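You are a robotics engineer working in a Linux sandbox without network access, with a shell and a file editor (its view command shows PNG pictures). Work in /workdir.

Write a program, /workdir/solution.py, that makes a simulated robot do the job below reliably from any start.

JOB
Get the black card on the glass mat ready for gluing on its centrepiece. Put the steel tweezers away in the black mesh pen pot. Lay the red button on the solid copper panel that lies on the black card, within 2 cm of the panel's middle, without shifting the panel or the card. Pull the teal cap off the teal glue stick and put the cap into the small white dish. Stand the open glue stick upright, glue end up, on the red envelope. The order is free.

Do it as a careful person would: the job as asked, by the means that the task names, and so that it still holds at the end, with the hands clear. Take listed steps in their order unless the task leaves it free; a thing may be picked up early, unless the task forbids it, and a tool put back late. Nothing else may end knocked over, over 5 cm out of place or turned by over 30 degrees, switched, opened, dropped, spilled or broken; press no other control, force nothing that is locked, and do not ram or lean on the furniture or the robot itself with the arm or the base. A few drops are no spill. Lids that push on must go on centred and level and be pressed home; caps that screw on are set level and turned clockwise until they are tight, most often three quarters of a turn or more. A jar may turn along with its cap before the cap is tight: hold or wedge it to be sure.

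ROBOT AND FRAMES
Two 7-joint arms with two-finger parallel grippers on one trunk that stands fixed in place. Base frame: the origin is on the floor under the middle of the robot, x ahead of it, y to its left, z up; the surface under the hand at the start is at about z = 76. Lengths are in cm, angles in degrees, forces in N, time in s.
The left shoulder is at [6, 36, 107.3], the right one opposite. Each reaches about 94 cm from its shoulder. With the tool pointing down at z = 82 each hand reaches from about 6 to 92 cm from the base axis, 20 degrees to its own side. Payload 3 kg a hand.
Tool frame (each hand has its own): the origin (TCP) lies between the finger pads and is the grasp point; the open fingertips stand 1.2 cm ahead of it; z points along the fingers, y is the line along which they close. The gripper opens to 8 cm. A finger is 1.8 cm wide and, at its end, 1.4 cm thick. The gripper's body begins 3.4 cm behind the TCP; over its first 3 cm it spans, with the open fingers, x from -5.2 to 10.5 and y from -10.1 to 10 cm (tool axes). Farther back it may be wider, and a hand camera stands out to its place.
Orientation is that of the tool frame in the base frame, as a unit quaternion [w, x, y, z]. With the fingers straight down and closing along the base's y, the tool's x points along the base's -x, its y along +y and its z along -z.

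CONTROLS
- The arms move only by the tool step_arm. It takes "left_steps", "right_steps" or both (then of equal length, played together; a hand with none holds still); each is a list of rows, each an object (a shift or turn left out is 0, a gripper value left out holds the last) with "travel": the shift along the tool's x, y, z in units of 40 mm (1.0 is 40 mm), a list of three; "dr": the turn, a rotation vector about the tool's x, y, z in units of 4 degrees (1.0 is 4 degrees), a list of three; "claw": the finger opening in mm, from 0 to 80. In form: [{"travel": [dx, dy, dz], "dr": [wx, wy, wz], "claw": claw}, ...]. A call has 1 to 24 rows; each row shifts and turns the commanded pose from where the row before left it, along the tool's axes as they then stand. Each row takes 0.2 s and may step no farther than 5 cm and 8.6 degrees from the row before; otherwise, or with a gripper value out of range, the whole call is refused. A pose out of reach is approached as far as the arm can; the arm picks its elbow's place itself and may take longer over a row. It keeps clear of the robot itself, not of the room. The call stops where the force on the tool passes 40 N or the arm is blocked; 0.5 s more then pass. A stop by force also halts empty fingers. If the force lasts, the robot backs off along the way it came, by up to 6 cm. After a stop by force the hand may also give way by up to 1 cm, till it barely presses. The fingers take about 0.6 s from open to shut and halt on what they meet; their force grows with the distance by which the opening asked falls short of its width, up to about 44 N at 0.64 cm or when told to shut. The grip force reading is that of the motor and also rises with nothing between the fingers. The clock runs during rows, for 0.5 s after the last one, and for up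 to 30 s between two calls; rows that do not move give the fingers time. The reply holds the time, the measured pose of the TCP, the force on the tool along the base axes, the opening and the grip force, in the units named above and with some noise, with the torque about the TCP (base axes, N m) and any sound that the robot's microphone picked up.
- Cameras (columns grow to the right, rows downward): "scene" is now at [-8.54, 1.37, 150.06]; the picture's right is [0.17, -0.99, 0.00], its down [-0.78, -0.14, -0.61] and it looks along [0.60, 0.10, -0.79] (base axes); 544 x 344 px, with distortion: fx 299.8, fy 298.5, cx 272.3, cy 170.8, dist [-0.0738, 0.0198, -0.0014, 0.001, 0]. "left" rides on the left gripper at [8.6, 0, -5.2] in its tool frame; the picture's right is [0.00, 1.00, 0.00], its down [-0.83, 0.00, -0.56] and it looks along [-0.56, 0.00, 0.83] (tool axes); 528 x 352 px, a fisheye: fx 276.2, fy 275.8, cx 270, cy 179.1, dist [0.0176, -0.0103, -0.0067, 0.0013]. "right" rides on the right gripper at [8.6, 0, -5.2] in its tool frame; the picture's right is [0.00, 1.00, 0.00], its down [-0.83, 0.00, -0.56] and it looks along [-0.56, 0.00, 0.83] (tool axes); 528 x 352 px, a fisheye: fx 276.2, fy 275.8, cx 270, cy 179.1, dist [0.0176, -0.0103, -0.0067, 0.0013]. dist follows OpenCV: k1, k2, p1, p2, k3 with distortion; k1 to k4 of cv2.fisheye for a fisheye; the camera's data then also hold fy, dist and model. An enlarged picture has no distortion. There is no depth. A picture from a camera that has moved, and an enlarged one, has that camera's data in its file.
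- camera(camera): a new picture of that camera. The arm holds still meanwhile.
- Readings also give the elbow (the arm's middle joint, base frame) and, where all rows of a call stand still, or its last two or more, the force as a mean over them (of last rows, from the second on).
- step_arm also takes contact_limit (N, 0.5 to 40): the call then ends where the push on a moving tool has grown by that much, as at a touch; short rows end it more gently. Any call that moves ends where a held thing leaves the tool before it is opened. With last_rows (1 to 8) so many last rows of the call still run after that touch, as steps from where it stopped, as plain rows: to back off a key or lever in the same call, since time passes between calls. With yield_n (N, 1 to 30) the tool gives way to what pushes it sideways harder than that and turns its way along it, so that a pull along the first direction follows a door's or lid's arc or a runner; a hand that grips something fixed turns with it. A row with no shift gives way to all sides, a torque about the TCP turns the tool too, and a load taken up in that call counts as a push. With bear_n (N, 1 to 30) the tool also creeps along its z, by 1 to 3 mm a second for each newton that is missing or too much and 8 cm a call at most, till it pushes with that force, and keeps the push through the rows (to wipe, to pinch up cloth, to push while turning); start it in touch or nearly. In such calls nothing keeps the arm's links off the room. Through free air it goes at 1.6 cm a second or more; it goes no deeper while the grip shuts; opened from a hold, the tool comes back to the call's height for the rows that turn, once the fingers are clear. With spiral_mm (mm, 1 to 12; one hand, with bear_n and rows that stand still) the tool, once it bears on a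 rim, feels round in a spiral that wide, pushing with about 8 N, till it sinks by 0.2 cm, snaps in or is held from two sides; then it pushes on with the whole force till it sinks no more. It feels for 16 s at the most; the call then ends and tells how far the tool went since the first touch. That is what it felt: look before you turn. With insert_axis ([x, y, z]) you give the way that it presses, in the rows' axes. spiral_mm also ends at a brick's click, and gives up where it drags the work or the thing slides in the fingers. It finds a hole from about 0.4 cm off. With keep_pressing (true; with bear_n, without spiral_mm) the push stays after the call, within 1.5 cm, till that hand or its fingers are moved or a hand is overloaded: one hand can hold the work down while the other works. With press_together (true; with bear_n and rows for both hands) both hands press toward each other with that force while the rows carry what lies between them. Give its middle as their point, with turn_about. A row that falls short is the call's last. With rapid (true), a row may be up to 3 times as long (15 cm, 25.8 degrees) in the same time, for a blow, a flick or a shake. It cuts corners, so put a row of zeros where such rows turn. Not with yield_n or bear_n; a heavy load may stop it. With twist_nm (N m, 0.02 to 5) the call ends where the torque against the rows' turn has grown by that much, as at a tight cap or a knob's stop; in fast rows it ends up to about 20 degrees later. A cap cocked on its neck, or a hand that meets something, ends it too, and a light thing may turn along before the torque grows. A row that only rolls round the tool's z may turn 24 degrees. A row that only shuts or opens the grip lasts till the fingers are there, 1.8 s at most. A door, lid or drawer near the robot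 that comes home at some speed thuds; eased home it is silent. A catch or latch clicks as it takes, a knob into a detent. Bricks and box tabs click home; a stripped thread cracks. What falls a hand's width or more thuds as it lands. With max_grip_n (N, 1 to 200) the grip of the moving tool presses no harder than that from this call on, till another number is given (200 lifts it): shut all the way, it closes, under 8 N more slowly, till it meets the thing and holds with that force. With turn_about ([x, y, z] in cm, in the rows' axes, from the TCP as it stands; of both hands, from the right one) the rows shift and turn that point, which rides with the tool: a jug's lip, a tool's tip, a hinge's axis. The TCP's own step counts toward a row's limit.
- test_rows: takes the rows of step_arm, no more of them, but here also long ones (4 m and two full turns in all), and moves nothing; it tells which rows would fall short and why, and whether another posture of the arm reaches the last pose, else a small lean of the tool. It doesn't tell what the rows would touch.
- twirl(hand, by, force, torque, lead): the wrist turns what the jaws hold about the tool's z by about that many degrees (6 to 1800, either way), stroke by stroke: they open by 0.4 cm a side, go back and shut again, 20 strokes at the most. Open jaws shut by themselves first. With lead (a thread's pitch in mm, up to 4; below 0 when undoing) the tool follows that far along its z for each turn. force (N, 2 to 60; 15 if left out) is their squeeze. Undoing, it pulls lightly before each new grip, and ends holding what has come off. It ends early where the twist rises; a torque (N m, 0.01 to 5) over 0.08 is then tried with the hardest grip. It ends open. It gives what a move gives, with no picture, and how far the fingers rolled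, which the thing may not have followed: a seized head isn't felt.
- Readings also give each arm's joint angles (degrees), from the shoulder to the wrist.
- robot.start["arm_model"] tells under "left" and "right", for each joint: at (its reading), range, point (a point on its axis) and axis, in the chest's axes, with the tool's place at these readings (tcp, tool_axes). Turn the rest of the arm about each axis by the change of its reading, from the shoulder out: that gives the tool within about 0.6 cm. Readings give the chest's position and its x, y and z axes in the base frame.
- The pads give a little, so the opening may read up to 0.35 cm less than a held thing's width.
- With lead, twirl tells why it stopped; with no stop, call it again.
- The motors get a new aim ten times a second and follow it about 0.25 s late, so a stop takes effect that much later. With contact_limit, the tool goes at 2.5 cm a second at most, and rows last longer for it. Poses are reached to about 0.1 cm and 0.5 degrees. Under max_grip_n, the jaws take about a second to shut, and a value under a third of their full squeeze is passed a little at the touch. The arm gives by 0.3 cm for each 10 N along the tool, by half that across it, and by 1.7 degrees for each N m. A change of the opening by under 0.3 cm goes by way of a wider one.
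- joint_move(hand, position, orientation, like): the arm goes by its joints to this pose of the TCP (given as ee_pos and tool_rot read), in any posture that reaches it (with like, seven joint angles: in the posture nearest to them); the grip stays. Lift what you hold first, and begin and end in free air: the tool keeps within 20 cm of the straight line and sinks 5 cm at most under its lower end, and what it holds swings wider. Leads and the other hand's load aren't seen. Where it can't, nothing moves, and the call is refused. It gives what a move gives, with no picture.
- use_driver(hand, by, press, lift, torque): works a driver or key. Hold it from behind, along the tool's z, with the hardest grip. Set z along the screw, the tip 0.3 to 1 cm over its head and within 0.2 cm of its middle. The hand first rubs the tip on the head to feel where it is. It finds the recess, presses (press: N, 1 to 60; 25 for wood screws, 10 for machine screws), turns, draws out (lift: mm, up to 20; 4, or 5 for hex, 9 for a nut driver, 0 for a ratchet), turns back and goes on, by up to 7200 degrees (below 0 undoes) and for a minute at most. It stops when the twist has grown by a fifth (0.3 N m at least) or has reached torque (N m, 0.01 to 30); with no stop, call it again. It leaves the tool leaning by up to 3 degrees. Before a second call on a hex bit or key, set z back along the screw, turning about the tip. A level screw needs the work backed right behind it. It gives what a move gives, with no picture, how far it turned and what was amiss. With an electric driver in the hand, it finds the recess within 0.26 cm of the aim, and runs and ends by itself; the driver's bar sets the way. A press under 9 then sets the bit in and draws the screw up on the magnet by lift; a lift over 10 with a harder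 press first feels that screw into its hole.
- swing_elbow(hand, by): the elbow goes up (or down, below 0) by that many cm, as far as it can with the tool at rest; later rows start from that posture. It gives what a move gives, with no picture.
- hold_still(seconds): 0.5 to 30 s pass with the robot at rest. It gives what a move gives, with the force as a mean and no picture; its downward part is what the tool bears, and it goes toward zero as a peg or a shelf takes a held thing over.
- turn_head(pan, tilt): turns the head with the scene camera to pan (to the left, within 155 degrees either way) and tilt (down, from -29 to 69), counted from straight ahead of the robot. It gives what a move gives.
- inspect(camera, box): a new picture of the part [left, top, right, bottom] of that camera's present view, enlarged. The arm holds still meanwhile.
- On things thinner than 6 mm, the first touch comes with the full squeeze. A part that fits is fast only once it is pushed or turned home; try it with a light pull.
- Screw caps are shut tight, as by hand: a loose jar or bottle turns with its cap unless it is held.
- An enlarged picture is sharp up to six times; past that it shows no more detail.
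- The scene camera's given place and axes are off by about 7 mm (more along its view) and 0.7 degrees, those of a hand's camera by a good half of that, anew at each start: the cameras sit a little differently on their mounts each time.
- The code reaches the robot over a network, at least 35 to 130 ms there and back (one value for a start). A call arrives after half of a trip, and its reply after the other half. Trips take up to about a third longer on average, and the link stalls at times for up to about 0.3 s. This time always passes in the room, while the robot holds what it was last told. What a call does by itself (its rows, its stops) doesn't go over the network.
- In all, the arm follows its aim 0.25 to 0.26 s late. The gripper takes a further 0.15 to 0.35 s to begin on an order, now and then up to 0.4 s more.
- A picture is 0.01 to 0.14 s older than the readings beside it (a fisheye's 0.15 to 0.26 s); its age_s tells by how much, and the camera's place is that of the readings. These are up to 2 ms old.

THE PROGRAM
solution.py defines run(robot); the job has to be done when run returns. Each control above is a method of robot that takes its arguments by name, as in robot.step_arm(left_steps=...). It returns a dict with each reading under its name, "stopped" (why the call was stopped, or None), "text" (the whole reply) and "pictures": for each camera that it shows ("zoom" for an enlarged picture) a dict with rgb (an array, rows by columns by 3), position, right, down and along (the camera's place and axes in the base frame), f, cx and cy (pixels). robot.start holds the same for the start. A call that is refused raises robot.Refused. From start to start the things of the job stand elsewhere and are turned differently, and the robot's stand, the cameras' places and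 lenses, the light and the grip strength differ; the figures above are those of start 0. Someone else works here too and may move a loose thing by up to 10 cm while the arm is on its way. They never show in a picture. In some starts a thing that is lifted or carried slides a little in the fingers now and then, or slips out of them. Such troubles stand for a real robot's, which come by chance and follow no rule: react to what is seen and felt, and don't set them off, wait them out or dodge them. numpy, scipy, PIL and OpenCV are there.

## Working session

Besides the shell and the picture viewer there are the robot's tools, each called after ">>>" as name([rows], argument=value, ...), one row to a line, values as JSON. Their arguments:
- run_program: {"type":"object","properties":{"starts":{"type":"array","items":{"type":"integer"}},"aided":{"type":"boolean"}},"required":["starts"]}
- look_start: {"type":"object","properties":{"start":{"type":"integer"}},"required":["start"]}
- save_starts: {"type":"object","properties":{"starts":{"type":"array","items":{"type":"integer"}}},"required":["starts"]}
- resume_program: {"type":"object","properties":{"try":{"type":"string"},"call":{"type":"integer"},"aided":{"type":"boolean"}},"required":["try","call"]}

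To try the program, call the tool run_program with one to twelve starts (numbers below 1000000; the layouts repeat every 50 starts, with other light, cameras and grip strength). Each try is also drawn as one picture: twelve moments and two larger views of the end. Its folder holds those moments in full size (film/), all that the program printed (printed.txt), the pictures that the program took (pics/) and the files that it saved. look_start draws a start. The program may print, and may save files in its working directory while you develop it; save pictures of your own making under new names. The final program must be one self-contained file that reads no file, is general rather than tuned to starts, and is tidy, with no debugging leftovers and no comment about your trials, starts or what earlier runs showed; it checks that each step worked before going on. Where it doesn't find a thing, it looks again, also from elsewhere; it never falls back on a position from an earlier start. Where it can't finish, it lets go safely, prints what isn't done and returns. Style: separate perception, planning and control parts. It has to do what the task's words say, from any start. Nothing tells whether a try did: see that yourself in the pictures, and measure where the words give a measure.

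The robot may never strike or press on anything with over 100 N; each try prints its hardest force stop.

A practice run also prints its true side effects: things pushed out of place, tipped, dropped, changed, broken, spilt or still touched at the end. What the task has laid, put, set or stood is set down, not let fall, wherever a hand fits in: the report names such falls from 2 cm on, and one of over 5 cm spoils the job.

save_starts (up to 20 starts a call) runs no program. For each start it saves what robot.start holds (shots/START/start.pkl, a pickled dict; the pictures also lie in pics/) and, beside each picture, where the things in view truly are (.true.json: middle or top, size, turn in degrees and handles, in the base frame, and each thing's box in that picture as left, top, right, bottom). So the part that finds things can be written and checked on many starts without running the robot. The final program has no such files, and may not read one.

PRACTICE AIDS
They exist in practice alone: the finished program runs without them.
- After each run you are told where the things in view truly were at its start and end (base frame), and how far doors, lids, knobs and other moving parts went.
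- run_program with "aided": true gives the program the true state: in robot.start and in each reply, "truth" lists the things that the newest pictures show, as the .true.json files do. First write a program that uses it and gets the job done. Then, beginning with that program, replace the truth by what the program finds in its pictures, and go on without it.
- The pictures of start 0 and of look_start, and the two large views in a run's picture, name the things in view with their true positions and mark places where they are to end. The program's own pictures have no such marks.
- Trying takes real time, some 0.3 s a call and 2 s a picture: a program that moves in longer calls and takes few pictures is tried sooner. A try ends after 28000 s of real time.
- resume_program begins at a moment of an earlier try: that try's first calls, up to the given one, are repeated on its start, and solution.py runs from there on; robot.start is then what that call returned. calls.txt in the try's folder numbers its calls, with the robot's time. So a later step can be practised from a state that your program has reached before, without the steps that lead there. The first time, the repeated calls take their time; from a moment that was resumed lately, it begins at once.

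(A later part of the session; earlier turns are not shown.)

```bash
cd /workdir && cat src/b5_eyes.py src/b3_shapes.py
```

```text
# ---- Finding the things ---------------------------------------------------------------

BALL = unit([d for d in itertools.product((-1, 0, 1), repeat=3) if any(d)])


def ball_bodies(balls):
    return list(balls[:, None, :3] + balls[:, None, 3:] * BALL)


def hand_bodies(pose, gap):
    """The fingers with their links, and the front of the hand in slices, as convex bodies."""
    boxes = [((-2.1, y, -6.5), (2.1, y + 1.5, -3.5)) for y in np.arange(-10.5, 10, 1.5)] + finger_boxes(gap)
    boxes += [((-0.9, side * (gap / 2 + 1.6), -3.5), (0.9, side * (gap / 2 + 3.6), -2.0)) for side in (-1, 1)]
    return [carry(pose, np.array(list(itertools.product(*zip(low, high))))) for low, high in boxes]


def shape_of(thing, held=False):
    name = thing.name if thing.name != 'stick' else 'capped stick' if thing.capped else 'open stick'
    return SHAPES['lying ' + name if thing.name in ('stick', 'cap') and not (thing.upright or held) else name]


def forms_of(name):
    """The ways in which a thing may be found: standing or lying, with or without its cap."""
    poses = [np.eye(4), turn(Y, 90)] if name in ('stick', 'cap') else [np.eye(4)]
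    return [Thing(name, pose, capped) for pose in poses for capped in (False, True)[:1 + (name == 'stick')]]


def resting(pose, shape, level):
    """The pose nearest to this one in which the shape rests at a level."""
    swing = pose[:3, :3] @ shape.rest[:3, :3].T
    yaw = np.degrees(np.arctan2(swing[1, 0] - swing[0, 1], swing[0, 0] + swing[1, 1]))
    rested = turn(Z, yaw if len(shape.yaws) > 1 else 0) @ shape.rest
    rested[:3, 3] = pose[0, 3], pose[1, 3], level + shape.rest[2, 3]
    return rested


def bodies_of(thing):
    """The convex bodies that a thing hides."""
    pens = [(np.array(ends)[:, None] + (PEN_RADIUS + 0.2) * BALL).reshape(-1, 3) for ends in thing.pens]
    return [carry(thing.pose, shape_of(thing).hull)] + pens


def find_pens(views, pot, before):
    """(foot, top) of each pen in the pot. They lean as they did before unless the views tell otherwise."""
    poses = shift(pot.at) @ PEN_POSES
    lines = carry(poses, rod(0 * Z, PEN_LENGTH * Z, 6))
    red, yellow = (colour_likeness(views, patches, poses) for patches in PEN_PATCHES)
    if before is not None:
        same = np.array(before.pens) + pot.at - before.at
        near = [np.abs(lines[:, [0, -1]] - pen).max((1, 2)) < 0.7 for pen in same]
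        if all(likeness.max() < 0.6 or colour_likeness(views, patches[:1], poses[close]).max() > 0.55
               for likeness, patches, close in zip((red, yellow), PEN_PATCHES, near)):
            return [tuple(pen) for pen in same]
    reds, yellows = np.argsort(-red)[:150], np.argsort(-yellow)[:150]
    gaps = np.linalg.norm(lines[reds, None] - lines[yellows], axis=-1).min(-1)
    together = red[reds, None] + yellow[yellows] - (gaps < 1.7 * PEN_RADIUS)
    i, j = np.unravel_index(together.argmax(), together.shape)
    return [tuple(lines[best, [0, -1]]) for best in (reds[i], yellows[j])]


def cap_evidence(view, cap):
    """That the lying cap's z points to its closed end, which is lighter toward its top; the hollow end is darker."""
    axis, evidence = cap.pose[:3, 2], 0.0
    across = rod(-0.4 * np.cross(axis, Z), 0.4 * np.cross(axis, Z), 7)
    for way in (1, -1):
        end = cap.at + way * axis * CAP_LENGTH / 2
        facing = way * axis @ unit(view.eye - end)
        pixels = view.project(np.array([end + across + 0.25 * Z, end + across - 0.55 * Z]))
        if facing > 0.33 and view.sample(view.open, pixels).min() > 0.5:
            upper, lower = np.median(view.sample(view.rgb, pixels).mean(-1), 1) + 1
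            evidence += way * facing ** 2 * np.clip(np.log(upper / lower) + 0.06, -0.3, 0.3)
    return evidence


def label_evidence(view, stick):
    """That the lying capped stick's z points to its cap: only the other half bears the white label."""
    angles, shades, shown = np.arange(-110, 111, 5), [], True
    outward = heading(180 + angles)[:, None] @ stick.pose[:3, :3].T
    for low, high in ((1.9, 3.5), (CAPPED_LENGTH - 3.5, CAPPED_LENGTH - 1.9)):
        places = carry(stick.pose, topside(STICK_RADIUS, low, high, angles))
        pixels, facing = view.project(places), (outward * unit(view.eye - places)).sum(-1)
        shades.append(np.log(np.median(view.sample(view.rgb[..., 0], pixels), 1) + 10))
        shown &= ((facing > 0.4) & (view.sample(view.open, pixels) > 0.5)).all(1)
    contrast = shades[0] - shades[1]
    return (np.sign(contrast) * ramp(np.abs(contrast), 0.25, 0.7) * shown).mean()


def tell_ends_apart(views, thing, before):
    """The lying cap or capped stick the right way round, by all that has been seen of it in this place."""
    weigh, middle = (cap_evidence, 0.0) if thing.name == 'cap' else (label_evidence, CAPPED_LENGTH / 2)
    evidence = sum(view.trust(thing.at) * weigh(view, thing) for view in views)
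    if before is not None and level_distance(*(t.at + middle * t.pose[:3, 2] for t in (before, thing))) < 1.5:
        evidence += (before.evidence + 0.001) * (before.pose[:3, 2] @ thing.pose[:3, 2])
    reverse = shift(2 * middle * Z) @ turn(X, 180)
    return replace(thing, pose=thing.pose @ reverse if evidence < 0 else thing.pose, evidence=abs(evidence))


def fit_lengthwise(views, held, slide=0.0):
    """The pose and likeness of the held stick or tweezers, if they have slid by about so much along themselves."""
    axis = Z if held.name == 'stick' else X
    shape = replace(shape_of(held, held=True), least_seen=0.3, crispness=0.6)
    start = held.pose @ shift(slide * axis)
    return refine(views, shape, start, start, np.r_[axis, 0, 0, 0][None], 0.4, stiffness=0.03)


class Eyes:
    """Takes pictures with the hands' cameras and finds the things in them."""

    NEAR = 14.0   # how far a close look searches around the place where a thing was
    SIGHT = 22.0  # beyond this, a close look sees a thing at too flat an angle to tell its place

    def __init__(self, robot, arms):
        self.robot, self.arms = robot, arms
        self.cameras = {arm: Camera() for arm in arms}
        self.mat = None

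    def take(self, arm):
        """A view without the robot itself in it."""
        time.sleep(0.3)  # a picture is older than the readings beside it
        view = View(self.robot.camera(camera=arm.side)['pictures'][arm.side], self.cameras[arm])
        bodies = hand_bodies(arm.pose, arm.gap)
        for other in self.arms:
            if other is not arm:
                bodies += hand_bodies(other.pose, other.gap) + ball_bodies(other.model.all_balls(other.posture))
        return view.without(bodies)

    def loads(self):
        return [body for arm in self.arms if arm.load for body in bodies_of(arm.held())]

    def level(self, points, dish=None):
        """The height of the desk, the mat or the dish's floor under points."""
        local = (points - self.mat[:3, 3]) @ self.mat[:3, :2]
        levels = np.where((np.abs(local) < np.divide(MAT_SIZE, 2)).all(-1), MAT, DESK)
        if dish is not None:
            levels = np.where(level_distance(points, dish.at) < DISH_RADIUS - 0.5, dish.at[2] + DISH_FLOOR, levels)
        return levels

    def area(self, around=None, strip=False):
        """The desk's middle part or the bare strip all along its near edge, or what of them lies near a point."""
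        x, y, _ = self.mat[:3, 3]
        strip = strip or around is not None and not -50 < around[1] - y < 40
        depth, right, left = (-11, 88, 80) if strip else (22, 50, 40)
        low, high = np.array([x - DESK_EDGE + 0.3, y - right]), np.array([x + depth, y + left])
        if around is not None:
            low, high = np.maximum(low, around[:2] - self.NEAR), np.minimum(high, around[:2] + self.NEAR)
        return low[0], high[0], low[1], high[1]

    def calibrate(self, views):
        """Learns the cameras' colours and mounts and the mat's place, once. Returns whether these are known."""
        if self.mat is None:
            for camera in self.cameras.values():
                balance_colours(views, camera)
            mat, likeness = locate(views, SHAPES['mat'], WORK_AREA, lambda points: MAT)
            if likeness < SHAPES['mat'].enough:
                return False
            self.mat = mat
            align_mounts(views, list(self.cameras.values()), self.level)
            self.mat = refine(views, SHAPES['mat'], mat, mat, level_motions(SHAPES['mat']), 0.8)[0]
        return True

    def best_fit(self, views, forms, areas, things, wariness=0.0):
        """The thing in whichever of its forms fits best, if any fits well enough. things: what is believed."""
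        before, fits = things.get(forms[0].name), []
        dish = things.get('dish') if forms[0].name in ('cap', 'button') else None
        for form, area in itertools.product(forms, areas):
            shape = shape_of(form)
            alike = before is not None and (before.capped, before.upright) == (form.capped, form.upright)
            expected = resting(before.pose, shape, self.level(before.at, dish)) if alike else None
            pose, likeness = locate(views, shape, area, lambda points: self.level(points, dish), expected)
            margin = likeness - shape.enough - 0.2 * (before is not None and before.capped != form.capped)
            if pose is not None and margin > wariness:
                fits.append((margin, replace(form, pose=pose)))
        return max(fits, key=lambda fit: fit[0])[1] if fits else None

    def find(self, views, forms, areas, believed, found, wariness=0.0):
        """One thing, or None. believed: the things as they were; found: those that these views have shown."""
        name = forms[0].name
        before, things = believed.get(name), {**believed, **found}
        if name == 'tweezers' and before is not None and not before.upright and 'pot' in believed and 'pot' in things:
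            # The mesh hides tweezers that were stood in the pot: they are there unless they lie elsewhere.
            fallen = self.best_fit(views, forms_of(name), areas, things)
            return fallen or replace(before, pose=shift(things['pot'].at - believed['pot'].at) @ before.pose)
        thing = self.best_fit(views, forms, areas, things, wariness)
        if thing is not None and name == 'pot':
            thing.pens = find_pens(views, thing, before)
        if thing is not None and thing.lying and (name == 'cap' or thing.capped):
            thing = tell_ends_apart(views, thing, before)
        return thing

    def survey(self, views, believed, held, strays, guess):
        """All the things that the views show, the tall ones first since they hide others.

        strays: the things that may have rolled to the desk's ends. With guess, a poorer fit will do;
        a close look has to bear it out before the thing is touched.
        """
        views, found = [view.without(self.loads()) for view in views], {'mat': Thing('mat', self.mat)}
        for name in ('pot', 'stick', 'dish', 'cap', 'envelope', 'panel', 'button', 'tweezers'):
            if name in held or name == 'cap' and 'stick' in found and found['stick'].capped:
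                continue
            areas = [self.area(), self.area(strip=True)] if name in strays else [self.area()]
            wariness = -0.15 if guess else 0.06 * (name in strays)
            thing = self.find(views, forms_of(name), areas, believed, found, wariness)
            if thing is not None:
                found[name] = thing
                if name in ('pot', 'stick', 'cap'):
                    views = [view.without(bodies_of(thing)) for view in views]
        return found

    def close_look(self, arm, name, believed):
        """The named thing, if a new picture shows it near its place, and the tall things that have been moved."""
        view, found = self.take(arm).without(self.loads()), {}
        for other in ('pot', 'stick', name):
            if other in believed:
                before = believed[other]
                thing = self.find([view], [before], [self.area(before.at)], believed, found)
                if thing is not None and (other == name or level_distance(thing.at, before.at) > 2.0
                                          and level_distance(thing.at, view.eye) < self.SIGHT):
                    found[other] = thing
                view = view.without(bodies_of(found.get(other, before)))
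            if other == name:
                break
        return found

    def look_at_load(self, holder, taker):
        """The stick or the tweezers as they really lie in the holder's fingers: they may have slid lengthwise."""
        held = holder.held()
        pose, _ = fit_lengthwise([self.take(holder), self.take(taker)], held)
        if held.name == 'stick' and apart(pose, held.pose)[0] < 0.75:
            return holder.load  # the height of the grip is known better than the pictures tell it
        return replace(held, pose=inverse(holder.pose) @ pose)

    def hangs_low(self, arm):
        """Whether the held stick is seen far lower in the fingers than it was gripped."""
        views, held = [self.take(arm)], arm.held()
        return fit_lengthwise(views, held, -2.7)[1] > fit_lengthwise(views, held)[1]


# ---- What the things look like --------------------------------------------------------

def rings(*circles, count=12):
    """Points on circles about the z axis, each given as (radius, height)."""
    return np.vstack([radius * heading(np.arange(count) * 360 / count) + height * Z for radius, height in circles])


def turned_hull(*circles):
    return rings(*circles, count=40)


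def border(size, outward, spacing=3.0):
    """Points all round a level rectangle, so far outside of it."""
    half = np.r_[np.divide(size, 2) + outward, 0]
    points = np.unique(box_points(-half, half + Z, spacing) * [1, 1, 0], axis=0)
    return points[np.isclose(np.abs(points), half)[:, :2].any(1)]


def rod(start, end, count):
    return np.linspace(start, end, count)


def mirrored(*points):
    return np.array([(x, side * y, z) for x, y, z in points for side in (-1, 1)])


def tweezers_shape():
    top = mirrored((-5.8, 0.06, -0.1), (-2, 0.4, 0.2), (0.6, 0.62, 0.25),
                   (3, 0.52, 0.1), (5.6, 0.42, -0.1), (6, 0.22, -0.15))
    body = mirrored(*rod((-1, 0.25, 0.25), (3.5, 0.2, 0), 6))
    legs = np.vstack([rod((-4.8, 0, -0.1), (-2.8, 0, 0), 4), mirrored(*rod((-2.2, 0.12, 0.1), (-1, 0.2, 0.2), 2))])
    around = mirrored((-3.5, 0.9, 0), (-2, 1.2, 0), (0, 1.4, 0), (2, 1.4, 0),
                      (4, 1.2, 0), (5.5, 1.1, 0), (6.6, 0.2, -0.2))
    handle = mirrored(*rod((4.3, 0.26, 0), (5.6, 0.22, -0.1), 3))
    beside_point = mirrored(*rod((-4.6, 0.42, -0.1), (-5.8, 0.3, -0.1), 3))
    patches = [('steel', body, 1), ('steel', legs, 1), ('steel', handle, 1),
               ('steel', around, -1.3), ('steel', beside_point, -0.8)]
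    return Shape(np.vstack([top, top * [1, 1, 0] - 0.2 * Z]), 'steel', patches, 0.45, 0.6, range(0, 360, 6),
                 shift(TWEEZERS_HEIGHT / 2 * Z), least_seen=0.85, crispness=0.25)


def stick_shape(capped):
    label = ('teal or label', rod(0.6 * Z, 5.6 * Z, 6), 1)
    if capped:
        hull = turned_hull((STICK_RADIUS, 0), (CAP_RADIUS, CAPPED_LENGTH))
        patches = [('teal', rings((0.7, 7.0), (0.7, 9.3), count=6), 1), label, ('teal', rings((2.3, 8.5)), -1)]
    else:
        hull = turned_hull((STICK_RADIUS, 0), (STICK_RADIUS, STICK_SHOULDER), (GLUE_RADIUS, STICK_LENGTH))
        patches = [('teal', rings((1.05, 6.1)), 1), ('white', rings((0.5, 8.4), count=6), 1), label,
                   ('teal', rings((2.3, 5.0)), -1)]
    return Shape(hull, 'teal', patches, 0.45, 0.48, least_seen=0.85)


def topside(radius, low, high, angles=(-35, 0, 35)):
    """For each angle, a row of points along the upper side of a round thing that lies with its x down."""
    return radius * heading(180 + np.array(angles))[:, None] + rod(low * Z, high * Z, 5)


def lying(shape, patches=None):
    """A round shape on its side."""
    patches = [(colour, points.reshape(-1, 3), weight) for colour, points, weight in patches or shape.patches]
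    key = patches[0][1][:, 2].mean()
    low, high = shape.hull[:, 2].min(), shape.hull[:, 2].max()
    beyond = [('teal', rod((0, -0.6, z), (0, 0.6, z), 3), -1) for z in (low - 1.5, high + 1.5)]
    return replace(shape, patches=patches + beyond, enough=max(shape.enough, 0.55), yaws=range(0, 360, 12),
                   rest=shift((-key, 0, CAP_RADIUS)) @ turn(Y, 90))


def sheet_shape(size, colour, surround, spacing, enough, rest=0.0):
    """A flat rectangle; surround is the patch just outside of it."""
    inside = np.vstack([border(size, -size[1] / 12, size[1] / 4), border(size, -size[1] / 3.5, size[1] / 4)])
    patches = [(colour, inside, 1), surround]
    return Shape(border(size, 0, 100), colour, patches, spacing, enough, range(0, 180, 10), shift(rest * Z))


SHAPES = {
    'mat': sheet_shape(MAT_SIZE, 'grey', ('grey', border(MAT_SIZE, 3.0, 8), -1), 3.0, 0.45),
    'envelope': sheet_shape(ENVELOPE_SIZE, 'red', ('red', border(ENVELOPE_SIZE, 0.9), -1.5), 1.2, 0.62),
    'panel': sheet_shape(PANEL_SIZE, 'copper', ('black', border(PANEL_SIZE, 0.65), 1), 0.8, 0.6, rest=0.1),
    'dish': Shape(turned_hull((DISH_RADIUS, DISH_HEIGHT), (3.0, 0)), 'white',
                  [('white', rings((3.0, DISH_HEIGHT), (4.7, DISH_HEIGHT)), 1),
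                   ('white', rings((6.4, DISH_HEIGHT), count=24), -0.7)], 0.8, 0.58),
    'pot': Shape(turned_hull((POT_RADIUS, POT_HEIGHT), (POT_RADIUS, POT_HEIGHT - 0.4), (POT_FOOT_RADIUS, 0)), 'black',
                 [('black', rings((1.8, POT_FLOOR), (3.1, POT_FLOOR)), 1),
                  ('black', rings((3.85, POT_HEIGHT - 0.15), count=24), 1),
                  ('black', rings((5.0, 0), count=24), -1)], 0.4, 0.5),
    'button': Shape(turned_hull((0.9, 0.08), (BUTTON_RADIUS, 0.2), (BUTTON_RADIUS, 0.3), (0.9, 0.43)), 'scarlet',
                    [('scarlet or glare', rings((0.35, BUTTON_HEIGHT), (0.8, BUTTON_HEIGHT), count=8), 1),
                     ('scarlet', rings((1.7, 0.1), count=24), -3)], 0.4, 0.62, least_seen=0.8),
    'tweezers': tweezers_shape(),
    'capped stick': stick_shape(True),
    'open stick': stick_shape(False),
    'cap': Shape(turned_hull((CAP_RADIUS, -CAP_LENGTH / 2), (CAP_RADIUS, CAP_LENGTH / 2)), 'teal',
                 [('teal', rings((0.7, -1.1), (0.7, 1.1), count=6), 1), ('teal', rings((2.4, 0.5)), -1)], 0.5, 0.58,
                 rest=shift(CAP_LENGTH / 2 * Z), least_seen=0.8),
}
SHAPES['lying cap'] = lying(SHAPES['cap'])
SHAPES['lying capped stick'] = lying(SHAPES['capped stick'])
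SHAPES['lying open stick'] = lying(SHAPES['open stick'], [('teal', topside(STICK_RADIUS, 0.35, 1.15), 1),
                                                          ('teal or label', topside(STICK_RADIUS, 2.0, 6.0), 1),
                                                          ('grey', topside(GLUE_RADIUS, 7.0, 8.3), 1),
                                                          ('teal', mirrored(*rod((0, 2.3, 1), (0, 2.3, 8), 5)), -1)])

# A pen stands on the pot's floor by the wall and leans on the far side of the rim; its z points to its cap.
PEN_POSES = np.array([frame(foot, 3.02 * heading(bearing) + POT_HEIGHT * Z - foot, Z)
                      for bearing in range(0, 360, 3) for skew in range(-48, 49, 6)
                      for foot in [0.64 * Z - 2.95 * heading(bearing - skew)]])
PEN_PATCHES = [[(colour, rings(*((0.3, PEN_LENGTH - back) for back in (0.4, 1.6, 2.8, 4.0)), count=4), 1),
                ('grey', rings(*((0.25, height) for height in (2.5, 4.5, 6.5, 8.0, 9.2)), count=3), 1),
                (colour, rings((1.2, PEN_LENGTH - 1), (1.2, PEN_LENGTH - 3), count=6), -0.7)]
               for colour in ('red', 'yellow')]
```

```bash
cd /workdir && cat src/b2_search.py src/b1_views.py
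```

```text
# ---- Fitting shapes to pictures -------------------------------------------------------

@dataclass
class Shape:
    """What a thing looks like, in its own frame."""
    hull: np.ndarray      # points whose convex hull is its outline
    colour: str           # that tells its inside from the outside along the outline
    patches: list         # (colour, points, weight); a weight below 0 means that the colour does not belong there
    spacing: float        # of the places at which a search tries it
    enough: float         # the likeness at which it counts as found
    yaws: range = (0,)    # in which a search tries it
    rest: np.ndarray = field(default_factory=lambda: np.eye(4))  # its pose on a surface, first patch over the origin
    least_seen: float = 0.4  # the share of it that has to be in view
    crispness: float = 0.5   # the share of its likeness that rests on its outline

    @property
    def middle(self):
        return self.hull.mean(0)

    @property
    def reach(self):
        return np.linalg.norm(self.hull - self.middle, axis=1).max()


def level_grid(area, spacing, height):
    x0, x1, y0, y1 = area
    xs, ys = np.meshgrid(np.arange(x0, x1, spacing), np.arange(y0, y1, spacing))
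    return np.stack([xs, ys, np.full(xs.shape, height)], -1)


def outline(shape, pose, view, count=48):
    """Points along the outline that a view sees, and their outward directions, in the shape's frame."""
    eye = carry(inverse(pose), view.eye[None])[0]
    axes = frame(eye, shape.middle - eye, np.array([0.8, 0.5, 0.33]))[:3, :3]
    local = (shape.hull - eye) @ axes
    flat = local[:, :2] / np.maximum(local[:, 2:], 0.5)
    corners = cv2.convexHull(flat.astype(np.float32), returnPoints=False)[:, 0]
    corners = np.r_[corners, corners[0]]
    run = np.r_[0, np.cumsum(np.linalg.norm(np.diff(flat[corners], axis=0), axis=1))]
    places = np.interp((np.arange(count) + 0.5) / count * run[-1], run, np.arange(len(run)))
    starts, ends = shape.hull[corners[places.astype(int)]], shape.hull[corners[places.astype(int) + 1]]
    points = starts + (ends - starts) * (places % 1)[:, None]
    across = unit(np.cross(ends - starts, points - eye))
    return points, across * np.sign(((points - shape.middle) * across).sum(1, keepdims=True))


def pooled(sightings, prior=0.25):
    """The mean of what several views show, each as (values, whether seen, trust); what none shows is the prior."""
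    doubt = 0.04
    total = sum(trust * (values * seen).mean(-1) for values, seen, trust in sightings)
    weight = sum(trust * seen.mean(-1) for _, seen, trust in sightings)
    return (total + doubt * prior) / (weight + doubt)


def colour_likeness(views, patches, poses, least_seen=0.5):
    """For each pose, from 0 to 1: how well the patches have their colours, if that share of them is in view."""
    likeness, shares = np.ones(len(poses)), []
    for colour, points, weight in patches:
        places = carry(poses, points)
        sightings = [view.sighting(colour, places) for view in views]
        likeness *= np.maximum(0, (weight < 0) + weight * pooled(sightings, prior=0.25 * (weight > 0)))
        shares.append(np.minimum(1, sum(seen * trust[:, None] for _, seen, trust in sightings) / 0.15).mean(1))
    return likeness ** (1 / len(patches)) * np.minimum(1, np.mean(shares, 0) / least_seen) ** 2


def edge_likeness(views, shape, poses, blur):
    """For each of some poses that lie close together, from 0 to 1: how well the outline runs along edges."""
    typical, sightings = poses[len(poses) // 2], []
    for view in views:
        points, outward = outline(shape, typical, view)
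        width = np.maximum(blur, 1.4 * view.distance(carry(typical, points)) / view.focal[0])[:, None]
        pixels = view.project(carry(poses, np.vstack([points - width * outward, points + width * outward])))
        inner, outer = np.split(np.log(view.sample(view.balanced, pixels) + 0.05), 2, axis=1)
        step = inner - outer
        step = step.mean(-1) ** 2 + 6 * step.var(-1)
        inner, outer = np.split(view.sample(view.colours[shape.colour], pixels), 2, axis=1)
        seen = np.minimum(*np.split(view.sample(view.open, pixels), 2, axis=1))
        sightings.append(((step / (step + 0.04) + inner - outer) / 2, seen, view.trust(poses[:, :3, 3])))
    return np.maximum(pooled(sightings), 0)


def refine(views, shape, pose, about, motions, first_step, stiffness=0.0):
    """The best pose nearby, and its likeness.

    motions: the ways in which it may move (shifts and turns in the frame about), each scaled to about 1 cm.
    stiffness: the likeness that a move by 1 cm has to gain.
    """
    ticks = np.array(list(itertools.product(range(-2, 3), repeat=len(motions))))
    amounts, step = np.zeros(len(motions)), first_step
    while True:
        tried = amounts + step * ticks
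        poses = about @ as_pose(tried @ motions) @ inverse(about) @ pose
        likeness = (colour_likeness(views, shape.patches, poses, shape.least_seen) ** (1 - shape.crispness)
                    * edge_likeness(views, shape, poses, 0.7 * step) ** shape.crispness)
        best = np.argmax(likeness - stiffness * np.linalg.norm(tried, axis=1))
        if step < 0.06:
            return poses[best], likeness[best]
        amounts, step = tried[best], step / 2


def level_motions(shape):
    """The ways in which a shape can move on the desk and look different."""
    return np.diag([1, 1, 0, 0, 0, 70 / shape.reach])[[0, 1, 5] if len(shape.yaws) > 1 else [0, 1]]


def distinct_best(poses, likeness, shape, count):
    """The best poses that are not near each other."""
    places, chosen = carry(poses, shape.hull), []
    while len(chosen) < count and likeness.max(initial=0) > 0.35:
        best = likeness.argmax()
        chosen.append(poses[best])
        likeness = np.where(np.abs(places - places[best]).max((1, 2)) < 0.6 + shape.reach / 4, 0, likeness)
    return chosen


def locate(views, shape, area, level, expected=None):
    """Where a shape that rests within an area fits best: (pose, likeness), or (None, 0).

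    level gives the height of the surface at points. The expected pose gets the benefit of the doubt.
    """
    grid = level_grid(area, shape.spacing, DESK)
    grid[..., 2] = level(grid)
    colour, points, _ = shape.patches[0]
    keys = grid + Z * carry(shape.rest, points)[:, 2].mean()
    shown = np.array([pooled([view.sighting(colour, row[:, None]) for view in views], prior=0.0) for row in keys])
    spots = grid[cv2.dilate(shown.astype(np.float32), np.ones((3, 3))) > 0.35]
    places = np.tile(np.eye(4), (len(spots), 1, 1))
    places[:, :3, 3] = spots
    starts = [] if expected is None else [expected]
    if len(spots):
        poses = [places @ turn(Z, yaw) @ shape.rest for yaw in shape.yaws]
        likeness = [colour_likeness(views, shape.patches, stack, shape.least_seen) for stack in poses]
        starts += distinct_best(np.concatenate(poses), np.concatenate(likeness), shape, 6)
    fits = [(0.0, None, 0.0)]
    for start in starts:
        about = shift(carry(start, shape.middle[None])[0])
        pose, likeness = refine(views, shape, start, about, level_motions(shape), max(0.4, shape.spacing / 2))
        as_expected = start is expected and apart(pose, start)[0] < 0.8
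        if carry(pose, shape.middle[None])[0, 0] > area[0]:
            fits.append((likeness + 0.025 * as_expected, pose, likeness + 0.08 * as_expected))
    return max(fits, key=lambda fit: fit[0])[1:]
# ======================================================================================
# Perception
# ======================================================================================

# ---- Pictures -------------------------------------------------------------------------

WOOD = np.array([0.42, 0.345, 0.235])   # the desk's colour, to which every picture is balanced
MOSTLY_WOOD = (32.0, 46.0, -40.0, 50.0)  # the strip between the desk's edge and the mat


@dataclass(eq=False)
class Camera:
    """What has been learnt about a hand's camera."""
    mount: np.ndarray = field(default_factory=lambda: np.eye(4))  # its true pose in the frame of the given one
    gains: np.ndarray = field(default_factory=lambda: np.ones(3))  # that take its colour cast out


def ramp(values, zero, one):
    return np.clip((values - zero) / (one - zero), 0, 1)


def hue_and_saturation(rgb):
    red, green, blue = np.moveaxis(rgb, -1, 0)
    top = np.maximum(red, np.maximum(green, blue))
    hue = np.degrees(np.arctan2(3 ** 0.5 * (green - blue), 2 * red - green - blue))
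    return hue, (top - np.minimum(red, np.minimum(green, blue))) / (top + 0.02)


def steel_map(rgb, scale):
    """Dull grey that is darker and more purple than the mat around it, or that crosses something coloured."""
    def odd(length):
        return int(length * scale) | 1

    coarse = np.clip(rgb * 160, 1, 255).astype(np.uint8)
    smooth = cv2.blur(cv2.medianBlur(coarse, odd(0.4)) / np.float32(160), (3, 3))
    around = cv2.medianBlur(coarse, odd(8.0)) / np.float32(160)
    red, green, blue = np.moveaxis(np.log(smooth / around), -1, 0)
    on_mat = ramp(green, 0.0, -0.18) * (0.2 + 0.8 * ramp(np.minimum(red, blue) - green, 0.0, 0.04))
    saturation, light = hue_and_saturation(smooth)[1], smooth.mean(2)
    tint = np.log(smooth[..., 0] * smooth[..., 2] / smooth[..., 1] ** 2)
    anywhere = ramp(tint, -0.06, -0.01) * ramp(light, 1.05, 0.85)
    steel = np.maximum(on_mat, anywhere) * ramp(saturation, 0.3, 0.2) * ramp(light, 0.33, 0.45)
    return cv2.morphologyEx(steel, cv2.MORPH_OPEN, np.ones((3, 3)))


def colour_maps(rgb, scale):
    """How much each pixel is of each colour, from 0 to 1.

    The desk has a brightness of about 1 in the picture, and about scale pixels to a cm.
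    """
    hue, saturation = hue_and_saturation(rgb)
    light = rgb.mean(2)

    def tinted(middle, spread, weak, strong):
        return ramp(np.abs((hue - middle + 180) % 360 - 180), spread + 3, spread - 3) * ramp(saturation, weak, strong)

    grey = ramp(saturation, 0.36, 0.24)
    maps = {'red': tinted(-4, 14, 0.24, 0.38),
            'copper': tinted(19, 10, 0.50, 0.66),
            'yellow': tinted(40, 12, 0.56, 0.68),
            'teal': tinted(175, 28, 0.18, 0.34),
            'grey': grey * ramp(light, 0.25, 0.45),
            'white': grey * ramp(light, 0.75, 1.15),
            'black': ramp(light, 0.62, 0.3) * ramp(saturation * light, 0.2, 0.12),
            'steel': steel_map(rgb, scale)}
    bluish = cv2.blur((rgb[..., 2] - rgb[..., 1]) / (rgb[..., 0] + 0.02), (3, 3))
    maps['scarlet'] = maps['red'] * ramp(bluish, 0.008, -0.012)  # the button's red, but not the envelope's
    pink = tinted(6, 12, 0.1, 0.18) * ramp(saturation, 0.5, 0.4) * ramp(light, 0.9, 1.05)
    maps['scarlet or glare'] = np.maximum(np.maximum(maps['scarlet'], pink), 0.6 * ramp(light, 1.3, 1.5))
    maps['teal or label'] = np.maximum(maps['teal'], 0.7 * maps['grey'])
    return {name: values.astype(np.float32) for name, values in maps.items()}


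class View:
    """One picture of a hand's fisheye camera."""

    IMAGE_CIRCLE = 1.03  # in focal lengths

    def __init__(self, picture, camera):
        self.camera = camera
        self.rgb = cv2.GaussianBlur(picture['rgb'].astype(np.float32), (0, 0), 0.6)
        self.given = frame(picture['position'], picture['along'], np.asarray(picture['right']))
        self.focal = np.array([picture['f'], picture['fy']])
        self.centre = np.array([picture['cx'], picture['cy']])
        self.dist = np.asarray(picture['dist'])
        rows, columns = np.indices(self.rgb.shape[:2])
        radii = np.hypot(columns - self.centre[0], rows - self.centre[1])
        self.open = (radii < self.IMAGE_CIRCLE * self.focal[0]).astype(np.float32)  # 1 where nothing is in the way

    @property
    def pose(self):
        return self.given @ self.camera.mount

    @property
    def eye(self):
        return self.pose[:3, 3]

    @cached_property
    def balanced(self):
        rgb = self.rgb * self.camera.gains.astype(np.float32)
        return rgb / np.float32(np.percentile(rgb[self.open > 0].mean(1), 70))

    @cached_property
    def colours(self):
        return colour_maps(self.balanced, self.focal[0] / np.clip(self.eye[2] - DESK, 11, 30))

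    def _bend(self, angles):
        return angles * np.polyval(np.r_[self.dist[::-1], 1], angles ** 2)

    def project(self, points):
        pose = self.pose
        local = (points - pose[:3, 3]) @ pose[:3, :3]
        off_axis = np.sqrt(local[..., 0] ** 2 + local[..., 1] ** 2) + 1e-9
        angles = np.minimum(np.arctan2(off_axis, local[..., 2]), 1.35)
        return self.centre + self.focal * local[..., :2] * (self._bend(angles) / off_axis)[..., None]

    def bearings(self, pixels):
        """Directions of pixels in the camera's own frame."""
        flat = (pixels - self.centre) / self.focal
        bent = np.linalg.norm(flat, axis=-1, keepdims=True) + 1e-9
        table = np.linspace(0, 1.35, 400)
        angles = np.interp(bent, self._bend(table), table)
        return np.concatenate([flat / bent * np.sin(angles), np.cos(angles)], -1)

    def distance(self, points):
        return np.linalg.norm(points - self.eye, axis=-1)

    def trust(self, points):
        """The weight of this view for things at these points: the nearer, the more it shows."""
        return np.minimum(1.0, 32.0 / self.distance(points)) ** 4

    @staticmethod
    def sample(image, pixels):
        grid = pixels.reshape(-1, pixels.shape[-2], 2).astype(np.float32)
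        values = cv2.remap(image, grid, None, cv2.INTER_LINEAR, borderMode=cv2.BORDER_CONSTANT)
        return values.reshape(pixels.shape[:-1] + image.shape[2:])

    def sighting(self, colour, places):
        """For groups of points (n, k, 3): how much each has the colour, whether it is seen, and each group's trust."""
        pixels = self.project(places)
        return self.sample(self.colours[colour], pixels), self.sample(self.open, pixels), self.trust(places[:, 0])

    def without(self, bodies):
        """This view with what lies behind some convex bodies left out; each is given by points on it."""
        mask = np.zeros(self.open.shape, np.uint8)
        for points in bodies:
            ahead = points[unit(points - self.eye) @ self.pose[:3, 2] > 0.25]
            if len(ahead) > 2:
                cv2.fillConvexPoly(mask, cv2.convexHull(self.project(ahead).round().astype(np.int32)), 1)
        view = copy.copy(self)
        view.open = self.open * (cv2.dilate(mask, np.ones((7, 7))) == 0)
        return view
```

```bash
cd /workdir && cat src/c_planning.py
```

```text
# ======================================================================================
# Planning
# ======================================================================================

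HAND_POINTS = np.vstack([box_points(low, high, 2.0) for low, high in HAND_BOXES])
HAND_BALLS = np.array([[0, y, -7.5, 4.2] for y in (-7.5, -3.7, 0, 3.7, 7.5)]
                      + [[0, 0, -1.5, 3.2], [9, 0, -6.8, 2.0], [-4, 0, -6.5, 2.6]])
HEADROOM, HEADROOM_FROM = 131.0, 52.0  # desk lamps hang over the far part of the desk
TRAVEL_HEIGHT = 99.0
OVER_ALL = DESK + PEN_LENGTH  # higher than anything that may have been moved into the way
POINTING_DOWN = frame((0, 0, 0), -Z, -X)


class ArmModel:
    """Kinematics and bulk of one arm. Postures come in stacks of shape (n, 7)."""

    EASY = np.array([15.0, 5.0, 10.0, 120.0, 0.0, 65.0, -45.0])
    STIFFNESS = np.array([0.5, 0.6, 1.0, 0.1, 0.25, 0.4, 0.08])
    LIMIT_MARGIN, LEAST_ELBOW_BEND = 5.0, 36.0

    def __init__(self, model, chest):
        self.zero = np.array(model['at'], float)
        limits = np.array(model['range'], float)
        self.low, self.high = limits[:, 0] + self.LIMIT_MARGIN, limits[:, 1] - self.LIMIT_MARGIN
        self.low[3] = self.LEAST_ELBOW_BEND
        self.points = np.array(model['point'], float) + chest
        self.axes = unit(model['axis'])
        self.cross = np.array([np.cross(np.eye(3), axis) for axis in self.axes])
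        tool_axes = np.array(model['tool_axes'], float)
        self.tool = frame(np.array(model['tcp']) + chest, tool_axes[2], tool_axes[0])
        self.shoulder = self.points[0]
        self.sign = np.sign(self.shoulder[1])
        self.ball_links, self.ball_points, self.ball_radii = self._bulk()
        self.parked = self.solve((shift((36, 54 * self.sign, TRAVEL_HEIGHT + 1)) @ POINTING_DOWN)[None])[0][0]

    def _bulk(self):
        """Balls that cover the arm from the upper arm to the wrist, and the link of each."""
        shoulder, elbow, wrist = self.points[1], self.points[3], self.points[5]
        forearm = self.axes[4] * np.sign(self.axes[4] @ (wrist - elbow))
        inward = self.axes[5] * -np.sign(self.axes[5][1]) * self.sign
        balls = [(2, shoulder + (elbow - shoulder) * share, 7.0) for share in (0.35, 0.65)]
        balls += [(3, elbow + self.axes[3] * offset, 7.0) for offset in (-5, 5)]
        balls += [(4, wrist - forearm * back, 6.3) for back in (34, 28, 22)]
        balls += [(4, wrist - forearm * back + inward * offset, 5.2)
                  for back, offset in ((18, 4.5), (12, 7), (6, 8), (0, 8), (0, 4))]
        balls += [(5, wrist, 5.6)]
        balls += [(6, carry(self.tool, np.array([[0, 0, z]]))[0], 4.7) for z in (-14, -17.5, -21, -24.5)]
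        return tuple(np.array(column) for column in zip(*balls))

    def links(self, postures):
        angles = np.radians(postures - self.zero)[..., None, None]
        rotations = np.eye(3) + np.sin(angles) * self.cross + (1 - np.cos(angles)) * (self.cross @ self.cross)
        links = np.zeros(postures.shape + (4, 4))
        links[..., :3, :3] = rotations
        links[..., :3, 3] = self.points - (rotations @ self.points[..., None])[..., 0]
        links[..., 3, 3] = 1
        for joint in range(1, 7):
            links[:, joint] = links[:, joint - 1] @ links[:, joint]
        return links

    def poses(self, postures):
        return self.links(postures)[:, 6] @ self.tool

    def balls(self, postures):
        links = self.links(postures)[:, self.ball_links]
        return (links[..., :3, :3] @ self.ball_points[..., None])[..., 0] + links[..., :3, 3]

    def all_balls(self, posture):
        """Arm and hand in one posture, as rows of x, y, z, radius."""
        hand = carry(self.poses(posture[None])[0], HAND_BALLS[:, :3])
        return np.c_[np.vstack([self.balls(posture[None])[0], hand]), np.r_[self.ball_radii, HAND_BALLS[:, 3]]]

    def strain(self, postures):
        """How awkward postures are: far from the easy one, or near a joint's limit."""
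        room = np.minimum(postures - self.low, self.high - postures)
        return (self.STIFFNESS * ((postures - self.EASY) / 90) ** 2 + np.maximum(0, 1 - room / 15) ** 2).sum(-1)

    def converge(self, postures, goals, rounds, relax=0.0):
        """Least joint motion toward the goal poses, as the arm's own control does it.

        With relax, the spare freedom is used to ease the posture. Returns the postures and
        which of them reach their goal.
        """
        for step in range(rounds + 1):
            links = self.links(postures)
            tools = links[:, 6] @ self.tool
            swing = Rotation.from_matrix(goals[:, :3, :3] @ np.swapaxes(tools[:, :3, :3], 1, 2)).as_rotvec()
            error = np.c_[(goals[:, :3, 3] - tools[:, :3, 3]) / 100, swing]
            if step == rounds:
                return postures, np.abs(error * [4, 4, 4, 1, 1, 1]).max(1) < 0.004
            axes = (links[..., :3, :3] @ self.axes[..., None])[..., 0]
            points = (links[..., :3, :3] @ self.points[..., None])[..., 0] + links[..., :3, 3]
            jacobian_t = np.concatenate([np.cross(axes, tools[:, None, :3, 3] - points) / 100, axes], 2)
            jacobian = np.swapaxes(jacobian_t, 1, 2)
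            ease = np.zeros_like(postures)
            if relax and step < rounds - 4:
                pushed = np.maximum(0, self.low + 15 - postures) - np.maximum(0, postures - self.high + 15)
                ease = np.radians(relax * (self.STIFFNESS * (self.EASY - postures) + 3 * pushed))
            wanted = error[..., None] - jacobian @ ease[..., None]
            least = jacobian_t @ np.linalg.solve(jacobian @ jacobian_t + 1e-4 * np.eye(6), wanted)
            change = np.degrees(ease + least[..., 0])
            change *= np.minimum(1, 25 / np.maximum(np.abs(change).max(1, keepdims=True), 1e-9))
            postures = np.clip(postures + change, self.low, self.high)

    def solve(self, goals):
        """The easiest posture for each goal pose, and its strain (infinite if out of reach)."""
        seeds = [[20.0, 15, 10, 115, roll, 60, twist] for roll in (-90, 0, 90) for twist in (-150, -45, 60)]
        starts, targets = np.tile(seeds, (len(goals), 1)), np.repeat(goals, len(seeds), 0)
        postures, reached = self.converge(starts, targets, 32, relax=0.3)
        strain = np.where(reached, self.strain(postures), np.inf).reshape(len(goals), -1)
        best = strain.argmin(1)
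        rows = np.arange(len(goals))
        return postures.reshape(len(goals), -1, 7)[rows, best], strain[rows, best]

    def follow(self, postures, paths):
        """Postures along paths of poses (n, k, 4, 4), and which paths can be followed."""
        steps, followed = [], np.ones(len(postures), bool)
        for k in range(paths.shape[1]):
            postures, reached = self.converge(postures, paths[:, k], 3)
            followed &= reached
            steps.append(postures)
        return np.stack(steps, 1), followed


def path_through(poses, counts):
    """Straight ways through poses, each cut into so many pieces; the first pose is included."""
    legs = [between(a, b, np.arange(1, n + 1) / n) for a, b, n in zip(poses, poses[1:], counts)]
    return np.concatenate([poses[0][None]] + legs)


def piece_counts(poses, length=2.0, angle=8.0):
    return [int(max(1, *np.ceil(np.divide(apart(a, b), (length, angle))))) for a, b in zip(poses, poses[1:])]


def distance_to_vessel(points, vessel, hollow):
    """Distance from points to the pot or the dish as a solid, or to its wall alone; below 0 within."""
    radius, height = (POT_RADIUS, POT_HEIGHT) if vessel.name == 'pot' else (DISH_RADIUS, DISH_HEIGHT)
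    radii, heights = level_distance(points, vessel.at), points[..., 2] - vessel.at[2]
    out, above = radii - radius, heights - height
    solid = np.hypot(np.maximum(out, 0), np.maximum(above, 0)) + np.minimum(np.maximum(out, above), 0)
    if not hollow:
        return solid
    if vessel.name == 'pot':
        return np.maximum(solid, -out - 0.5)
    return np.maximum(solid, 0.8 * (heights - DISH_FLOOR) - 0.6 * (radii - DISH_FLOOR_RADIUS))


class Room:
    """What one arm has to keep clear of. Slack is the clearance left beyond the needed margin."""

    HAND_MARGIN, FINGER_MARGIN, ARM_MARGIN = 0.7, 0.3, 2.0

    def __init__(self, things, model, gap, load=None, other=None, other_hand=True, into=None):
        """load: the held thing in the tool frame; other: the other arm's balls; into: a vessel to be entered."""
        self.model, self.things, self.other, self.into = model, things, other, into
        self.other_hand = other_hand
        fingers = np.vstack([box_points(low, high, 1.5) for low, high in finger_boxes(gap)])
        self.tips = np.c_[fingers, np.zeros(len(fingers))]
        if load is not None:
            balls = load.balls()
            radii = balls[:, 3] * (0.3 if into == 'pot' else 1.0)  # in the pot, the tweezers may brush pens and wall
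            self.tips = np.vstack([self.tips, np.c_[carry(load.pose, balls[:, :3]), radii]])

    def distance(self, points, enter=False):
        """Distance from points to the nearest standing thing."""
        nearest = np.full(points.shape[:-1], 50.0)
        for thing in self.things:
            if thing.name in ('pot', 'dish'):
                nearest = np.minimum(nearest, distance_to_vessel(points, thing, enter and thing.name == self.into))
                for foot, top in thing.pens:
                    nearest = np.minimum(nearest, distance_to_rod(points, foot, top) - PEN_RADIUS - 0.15)
            elif thing.name in ('stick', 'cap', 'tweezers', 'button'):
                balls = thing.balls()
                ends = carry(thing.pose, balls[[0, len(balls) // 2 if thing.name == 'button' else -1], :3])
                nearest = np.minimum(nearest, distance_to_rod(points, *ends) - balls[:, 3].max() - 0.2)
        return nearest

    def hand_slack(self, poses):
        """Slack of the hand and its load to things, and of the hand's body to the desk."""
        body, tips = carry(poses, HAND_POINTS), carry(poses, self.tips[:, :3])
        to_things = np.minimum(self.distance(body).min(-1) - self.HAND_MARGIN,
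                               (self.distance(tips, enter=True) - self.tips[:, 3]).min(-1) - self.FINGER_MARGIN)
        return to_things, body[..., 2].min(-1) - MAT - 0.3

    def lowest(self, poses):
        tips = (carry(poses, self.tips[:, :3])[..., 2] - self.tips[:, 3]).min(-1)
        return np.minimum(tips, carry(poses, HAND_POINTS)[..., 2].min(-1))

    def arm_slack(self, postures):
        """Slack of the arm to things, desk, lamps, the trunk and the other arm."""
        model = self.model
        arm, radii = model.balls(postures), model.ball_radii
        hand = carry(model.poses(postures), HAND_BALLS[:, :3])
        slack = np.minimum(self.distance(arm), arm[..., 2] - MAT) - radii - self.ARM_MARGIN
        to_lamps = np.hypot(np.maximum(0, HEADROOM - arm[..., 2]), np.maximum(0, HEADROOM_FROM - arm[..., 0]))
        slack = np.minimum(slack, to_lamps - radii).min(1)
        outer = model.ball_links >= 5
        far, far_radii = np.concatenate([arm[:, outer], hand], 1), np.r_[radii[outer], HAND_BALLS[:, 3]]
        slack = np.minimum(slack, (far[..., 0] - far_radii).min(1) - model.shoulder[0])
        for base in (model.shoulder, model.shoulder * [1, -1, 1]):
            slack = np.minimum(slack, (distance_to_rod(far, base - 35 * Z, base + 4 * Z) - far_radii).min(1) - 11.0)
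        if self.other is not None:
            mine, mine_radii = np.concatenate([arm, hand], 1), np.r_[radii, HAND_BALLS[:, 3]]
            distances = np.linalg.norm(mine[:, :, None] - self.other[:, :3], axis=-1)
            gaps = distances - mine_radii[:, None] - self.other[:, 3]
            if not self.other_hand:
                gaps[:, len(radii):, len(radii):] = 50.0
            slack = np.minimum(slack, gaps.min((1, 2)) - (2.5 if self.other_hand else 1.0))
        return slack

    def slack(self, postures):
        return np.minimum(np.minimum(*self.hand_slack(self.model.poses(postures))), self.arm_slack(postures))


@dataclass
class Reach:
    """Straight ways through tool poses; the last pose is where the work is done."""
    poses: list
    cost: float = 0.0
    tag: object = None
    postures: np.ndarray = None  # along the ways, once rated


def rate(reaches, room):
    """Those reaches that the arm can do clear of everything, cheapest first."""
    if not reaches:
        return []
    model = room.model
    counts = piece_counts(reaches[0].poses, 2.5)
    paths = np.array([path_through(reach.poses, counts) for reach in reaches])
    to_things, to_desk = (np.array(part) for part in zip(*(np.min(room.hand_slack(path), 1) for path in paths)))
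    costs = np.array([reach.cost for reach in reaches]) + 0.5 * np.maximum(0, 2.5 - to_things) ** 2
    index = np.flatnonzero((to_things >= 0) & (to_desk >= 0))
    index = index[np.argsort(costs[index], kind='stable')][:240]
    if not len(index):
        return []
    ends, strain = model.solve(paths[index, -1])
    postures, followed = model.follow(ends, paths[index, ::-1])
    postures = postures[:, ::-1]
    slack = room.arm_slack(postures.reshape(-1, 7)).reshape(len(index), -1).min(1)
    costs = costs[index] + np.maximum(strain, model.strain(postures[:, 0])) + 0.1 * np.maximum(0, 3 - slack) ** 2
    good = np.flatnonzero(followed & (slack >= 0) & np.isfinite(costs))
    return [replace(reaches[index[i]], cost=costs[i], postures=postures[i]) for i in good[np.argsort(costs[good])]]


def way_is_clear(room, postures, spare, floor):
    """Whether a way keeps its distance; near its ends, as much as they have is enough."""
    poses = room.model.poses(postures)
    to_things, to_desk = room.hand_slack(poses)
    travelled = np.r_[0, np.cumsum(np.linalg.norm(np.diff(poses[:, :3, 3], axis=0), axis=1))]
    for slack, wanted, slope in ((to_things, spare, 0.05 * spare), (to_desk, 0.0, 0.1),
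                                 (room.arm_slack(postures), 0.0, 0.1), (room.lowest(poses), floor, 0.3)):
        near_start = slack[0] - 0.25 + slope * travelled
        near_end = slack[-1] - 0.25 + slope * (travelled[-1] - travelled)
        if (slack < np.minimum(wanted, np.minimum(near_start, near_end))).any():
            return False
    return True


def plan_retreat(room, posture, start, length):
    """The pose to go to from start to get about so far away from the desk: up, back along the fingers, or both."""
    ways = length * np.array([(0, 1), (0.57, 0.57), (1.3, 0.15), (0, 0.43), (0.57, 0.07)])
    goals = [lifted(backed(start, back), rise) for back, rise in ways]
    paths = np.array([path_through([start, goal], [6]) for goal in goals])
    postures, followed = room.model.follow(np.tile(posture, (len(goals), 1)), paths)
    slack = np.array([room.slack(way[1:]).min() for way in postures])
    return goals[np.argmax(np.where(followed, np.minimum(slack, 1.5), -50) - 0.05 * np.arange(len(goals)))]


def plan_glide(room, posture, goal):
    """Poses to go straight through to a goal, as low as the things on the desk allow, or None."""
    start = room.model.poses(posture[None])[0]
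    for rise in (0, 3, 6, 9, 13):
        level = max(start[2, 3], goal[2, 3]) + rise
        vias = [shift(Z * (level - pose[2, 3])) @ pose for pose in (start, goal)]
        for poses in ([start, goal],) * (rise == 0) + ([start] + vias + [goal],):
            postures, followed = room.model.follow(posture[None], path_through(poses, piece_counts(poses))[None])
            if followed[0] and way_is_clear(room, postures[0], 1.5, MAT + 1.5):
                vias = path_through(poses, piece_counts(poses, np.inf, 120.0))  # a half turn could go either way
                return vias[1:], postures[0, -1]
    return None


def plan_swing(room, start, goal):
    """Postures to go through by the joints from one posture to another, or None."""
    model = room.model

    def height(posture):
        return model.poses(posture[None])[0, 2, 3]

    def adjusted(posture, floor, level=None, pull=0.0):
        """With the hand at that level, but over the floor, and pulled in toward the shoulder."""
        pose = model.poses(posture[None])[0]
        rise = max(floor - room.lowest(pose), 0.0 if level is None else level - pose[2, 3])
        rise = min(rise, max(0.0 if level is None else -99.0, TRAVEL_HEIGHT + 3 - pose[2, 3]))
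        inward = unit((model.shoulder - pose[:3, 3]) * [1, 1, 0])
        for extra in (0, 4, 8):
            moved, reached = model.converge(posture[None], (shift(Z * rise + inward * (pull + extra)) @ pose)[None], 8)
            if reached[0]:
                return moved[0]
        return posture

    def routes(least):
        yield [start, goal]
        for pull, floor, count in itertools.product((0, 12, -10), (least + 2, DESK + 22), (1, 3)):
            up, over = adjusted(start, floor), adjusted(goal, floor)
            vias = [adjusted(up + (over - up) * share, floor, height(up) + (height(over) - height(up)) * share, pull)
                    for share in np.arange(1, count + 1) / (count + 1)]
            yield [start, up] + vias + [over, goal]

    for spare, floor in ((2.0, OVER_ALL), (2.0, DESK + 7), (0.7, DESK + 4)):
        for route in routes(floor):
            legs = [np.linspace(a, b, int(np.abs(b - a).max() / 3) + 2) for a, b in zip(route, route[1:])]
            if way_is_clear(room, np.concatenate(legs), spare, floor):
                return [b for a, b in zip(route, route[1:]) if np.abs(b - a).max() > 0.5]
    return None
```

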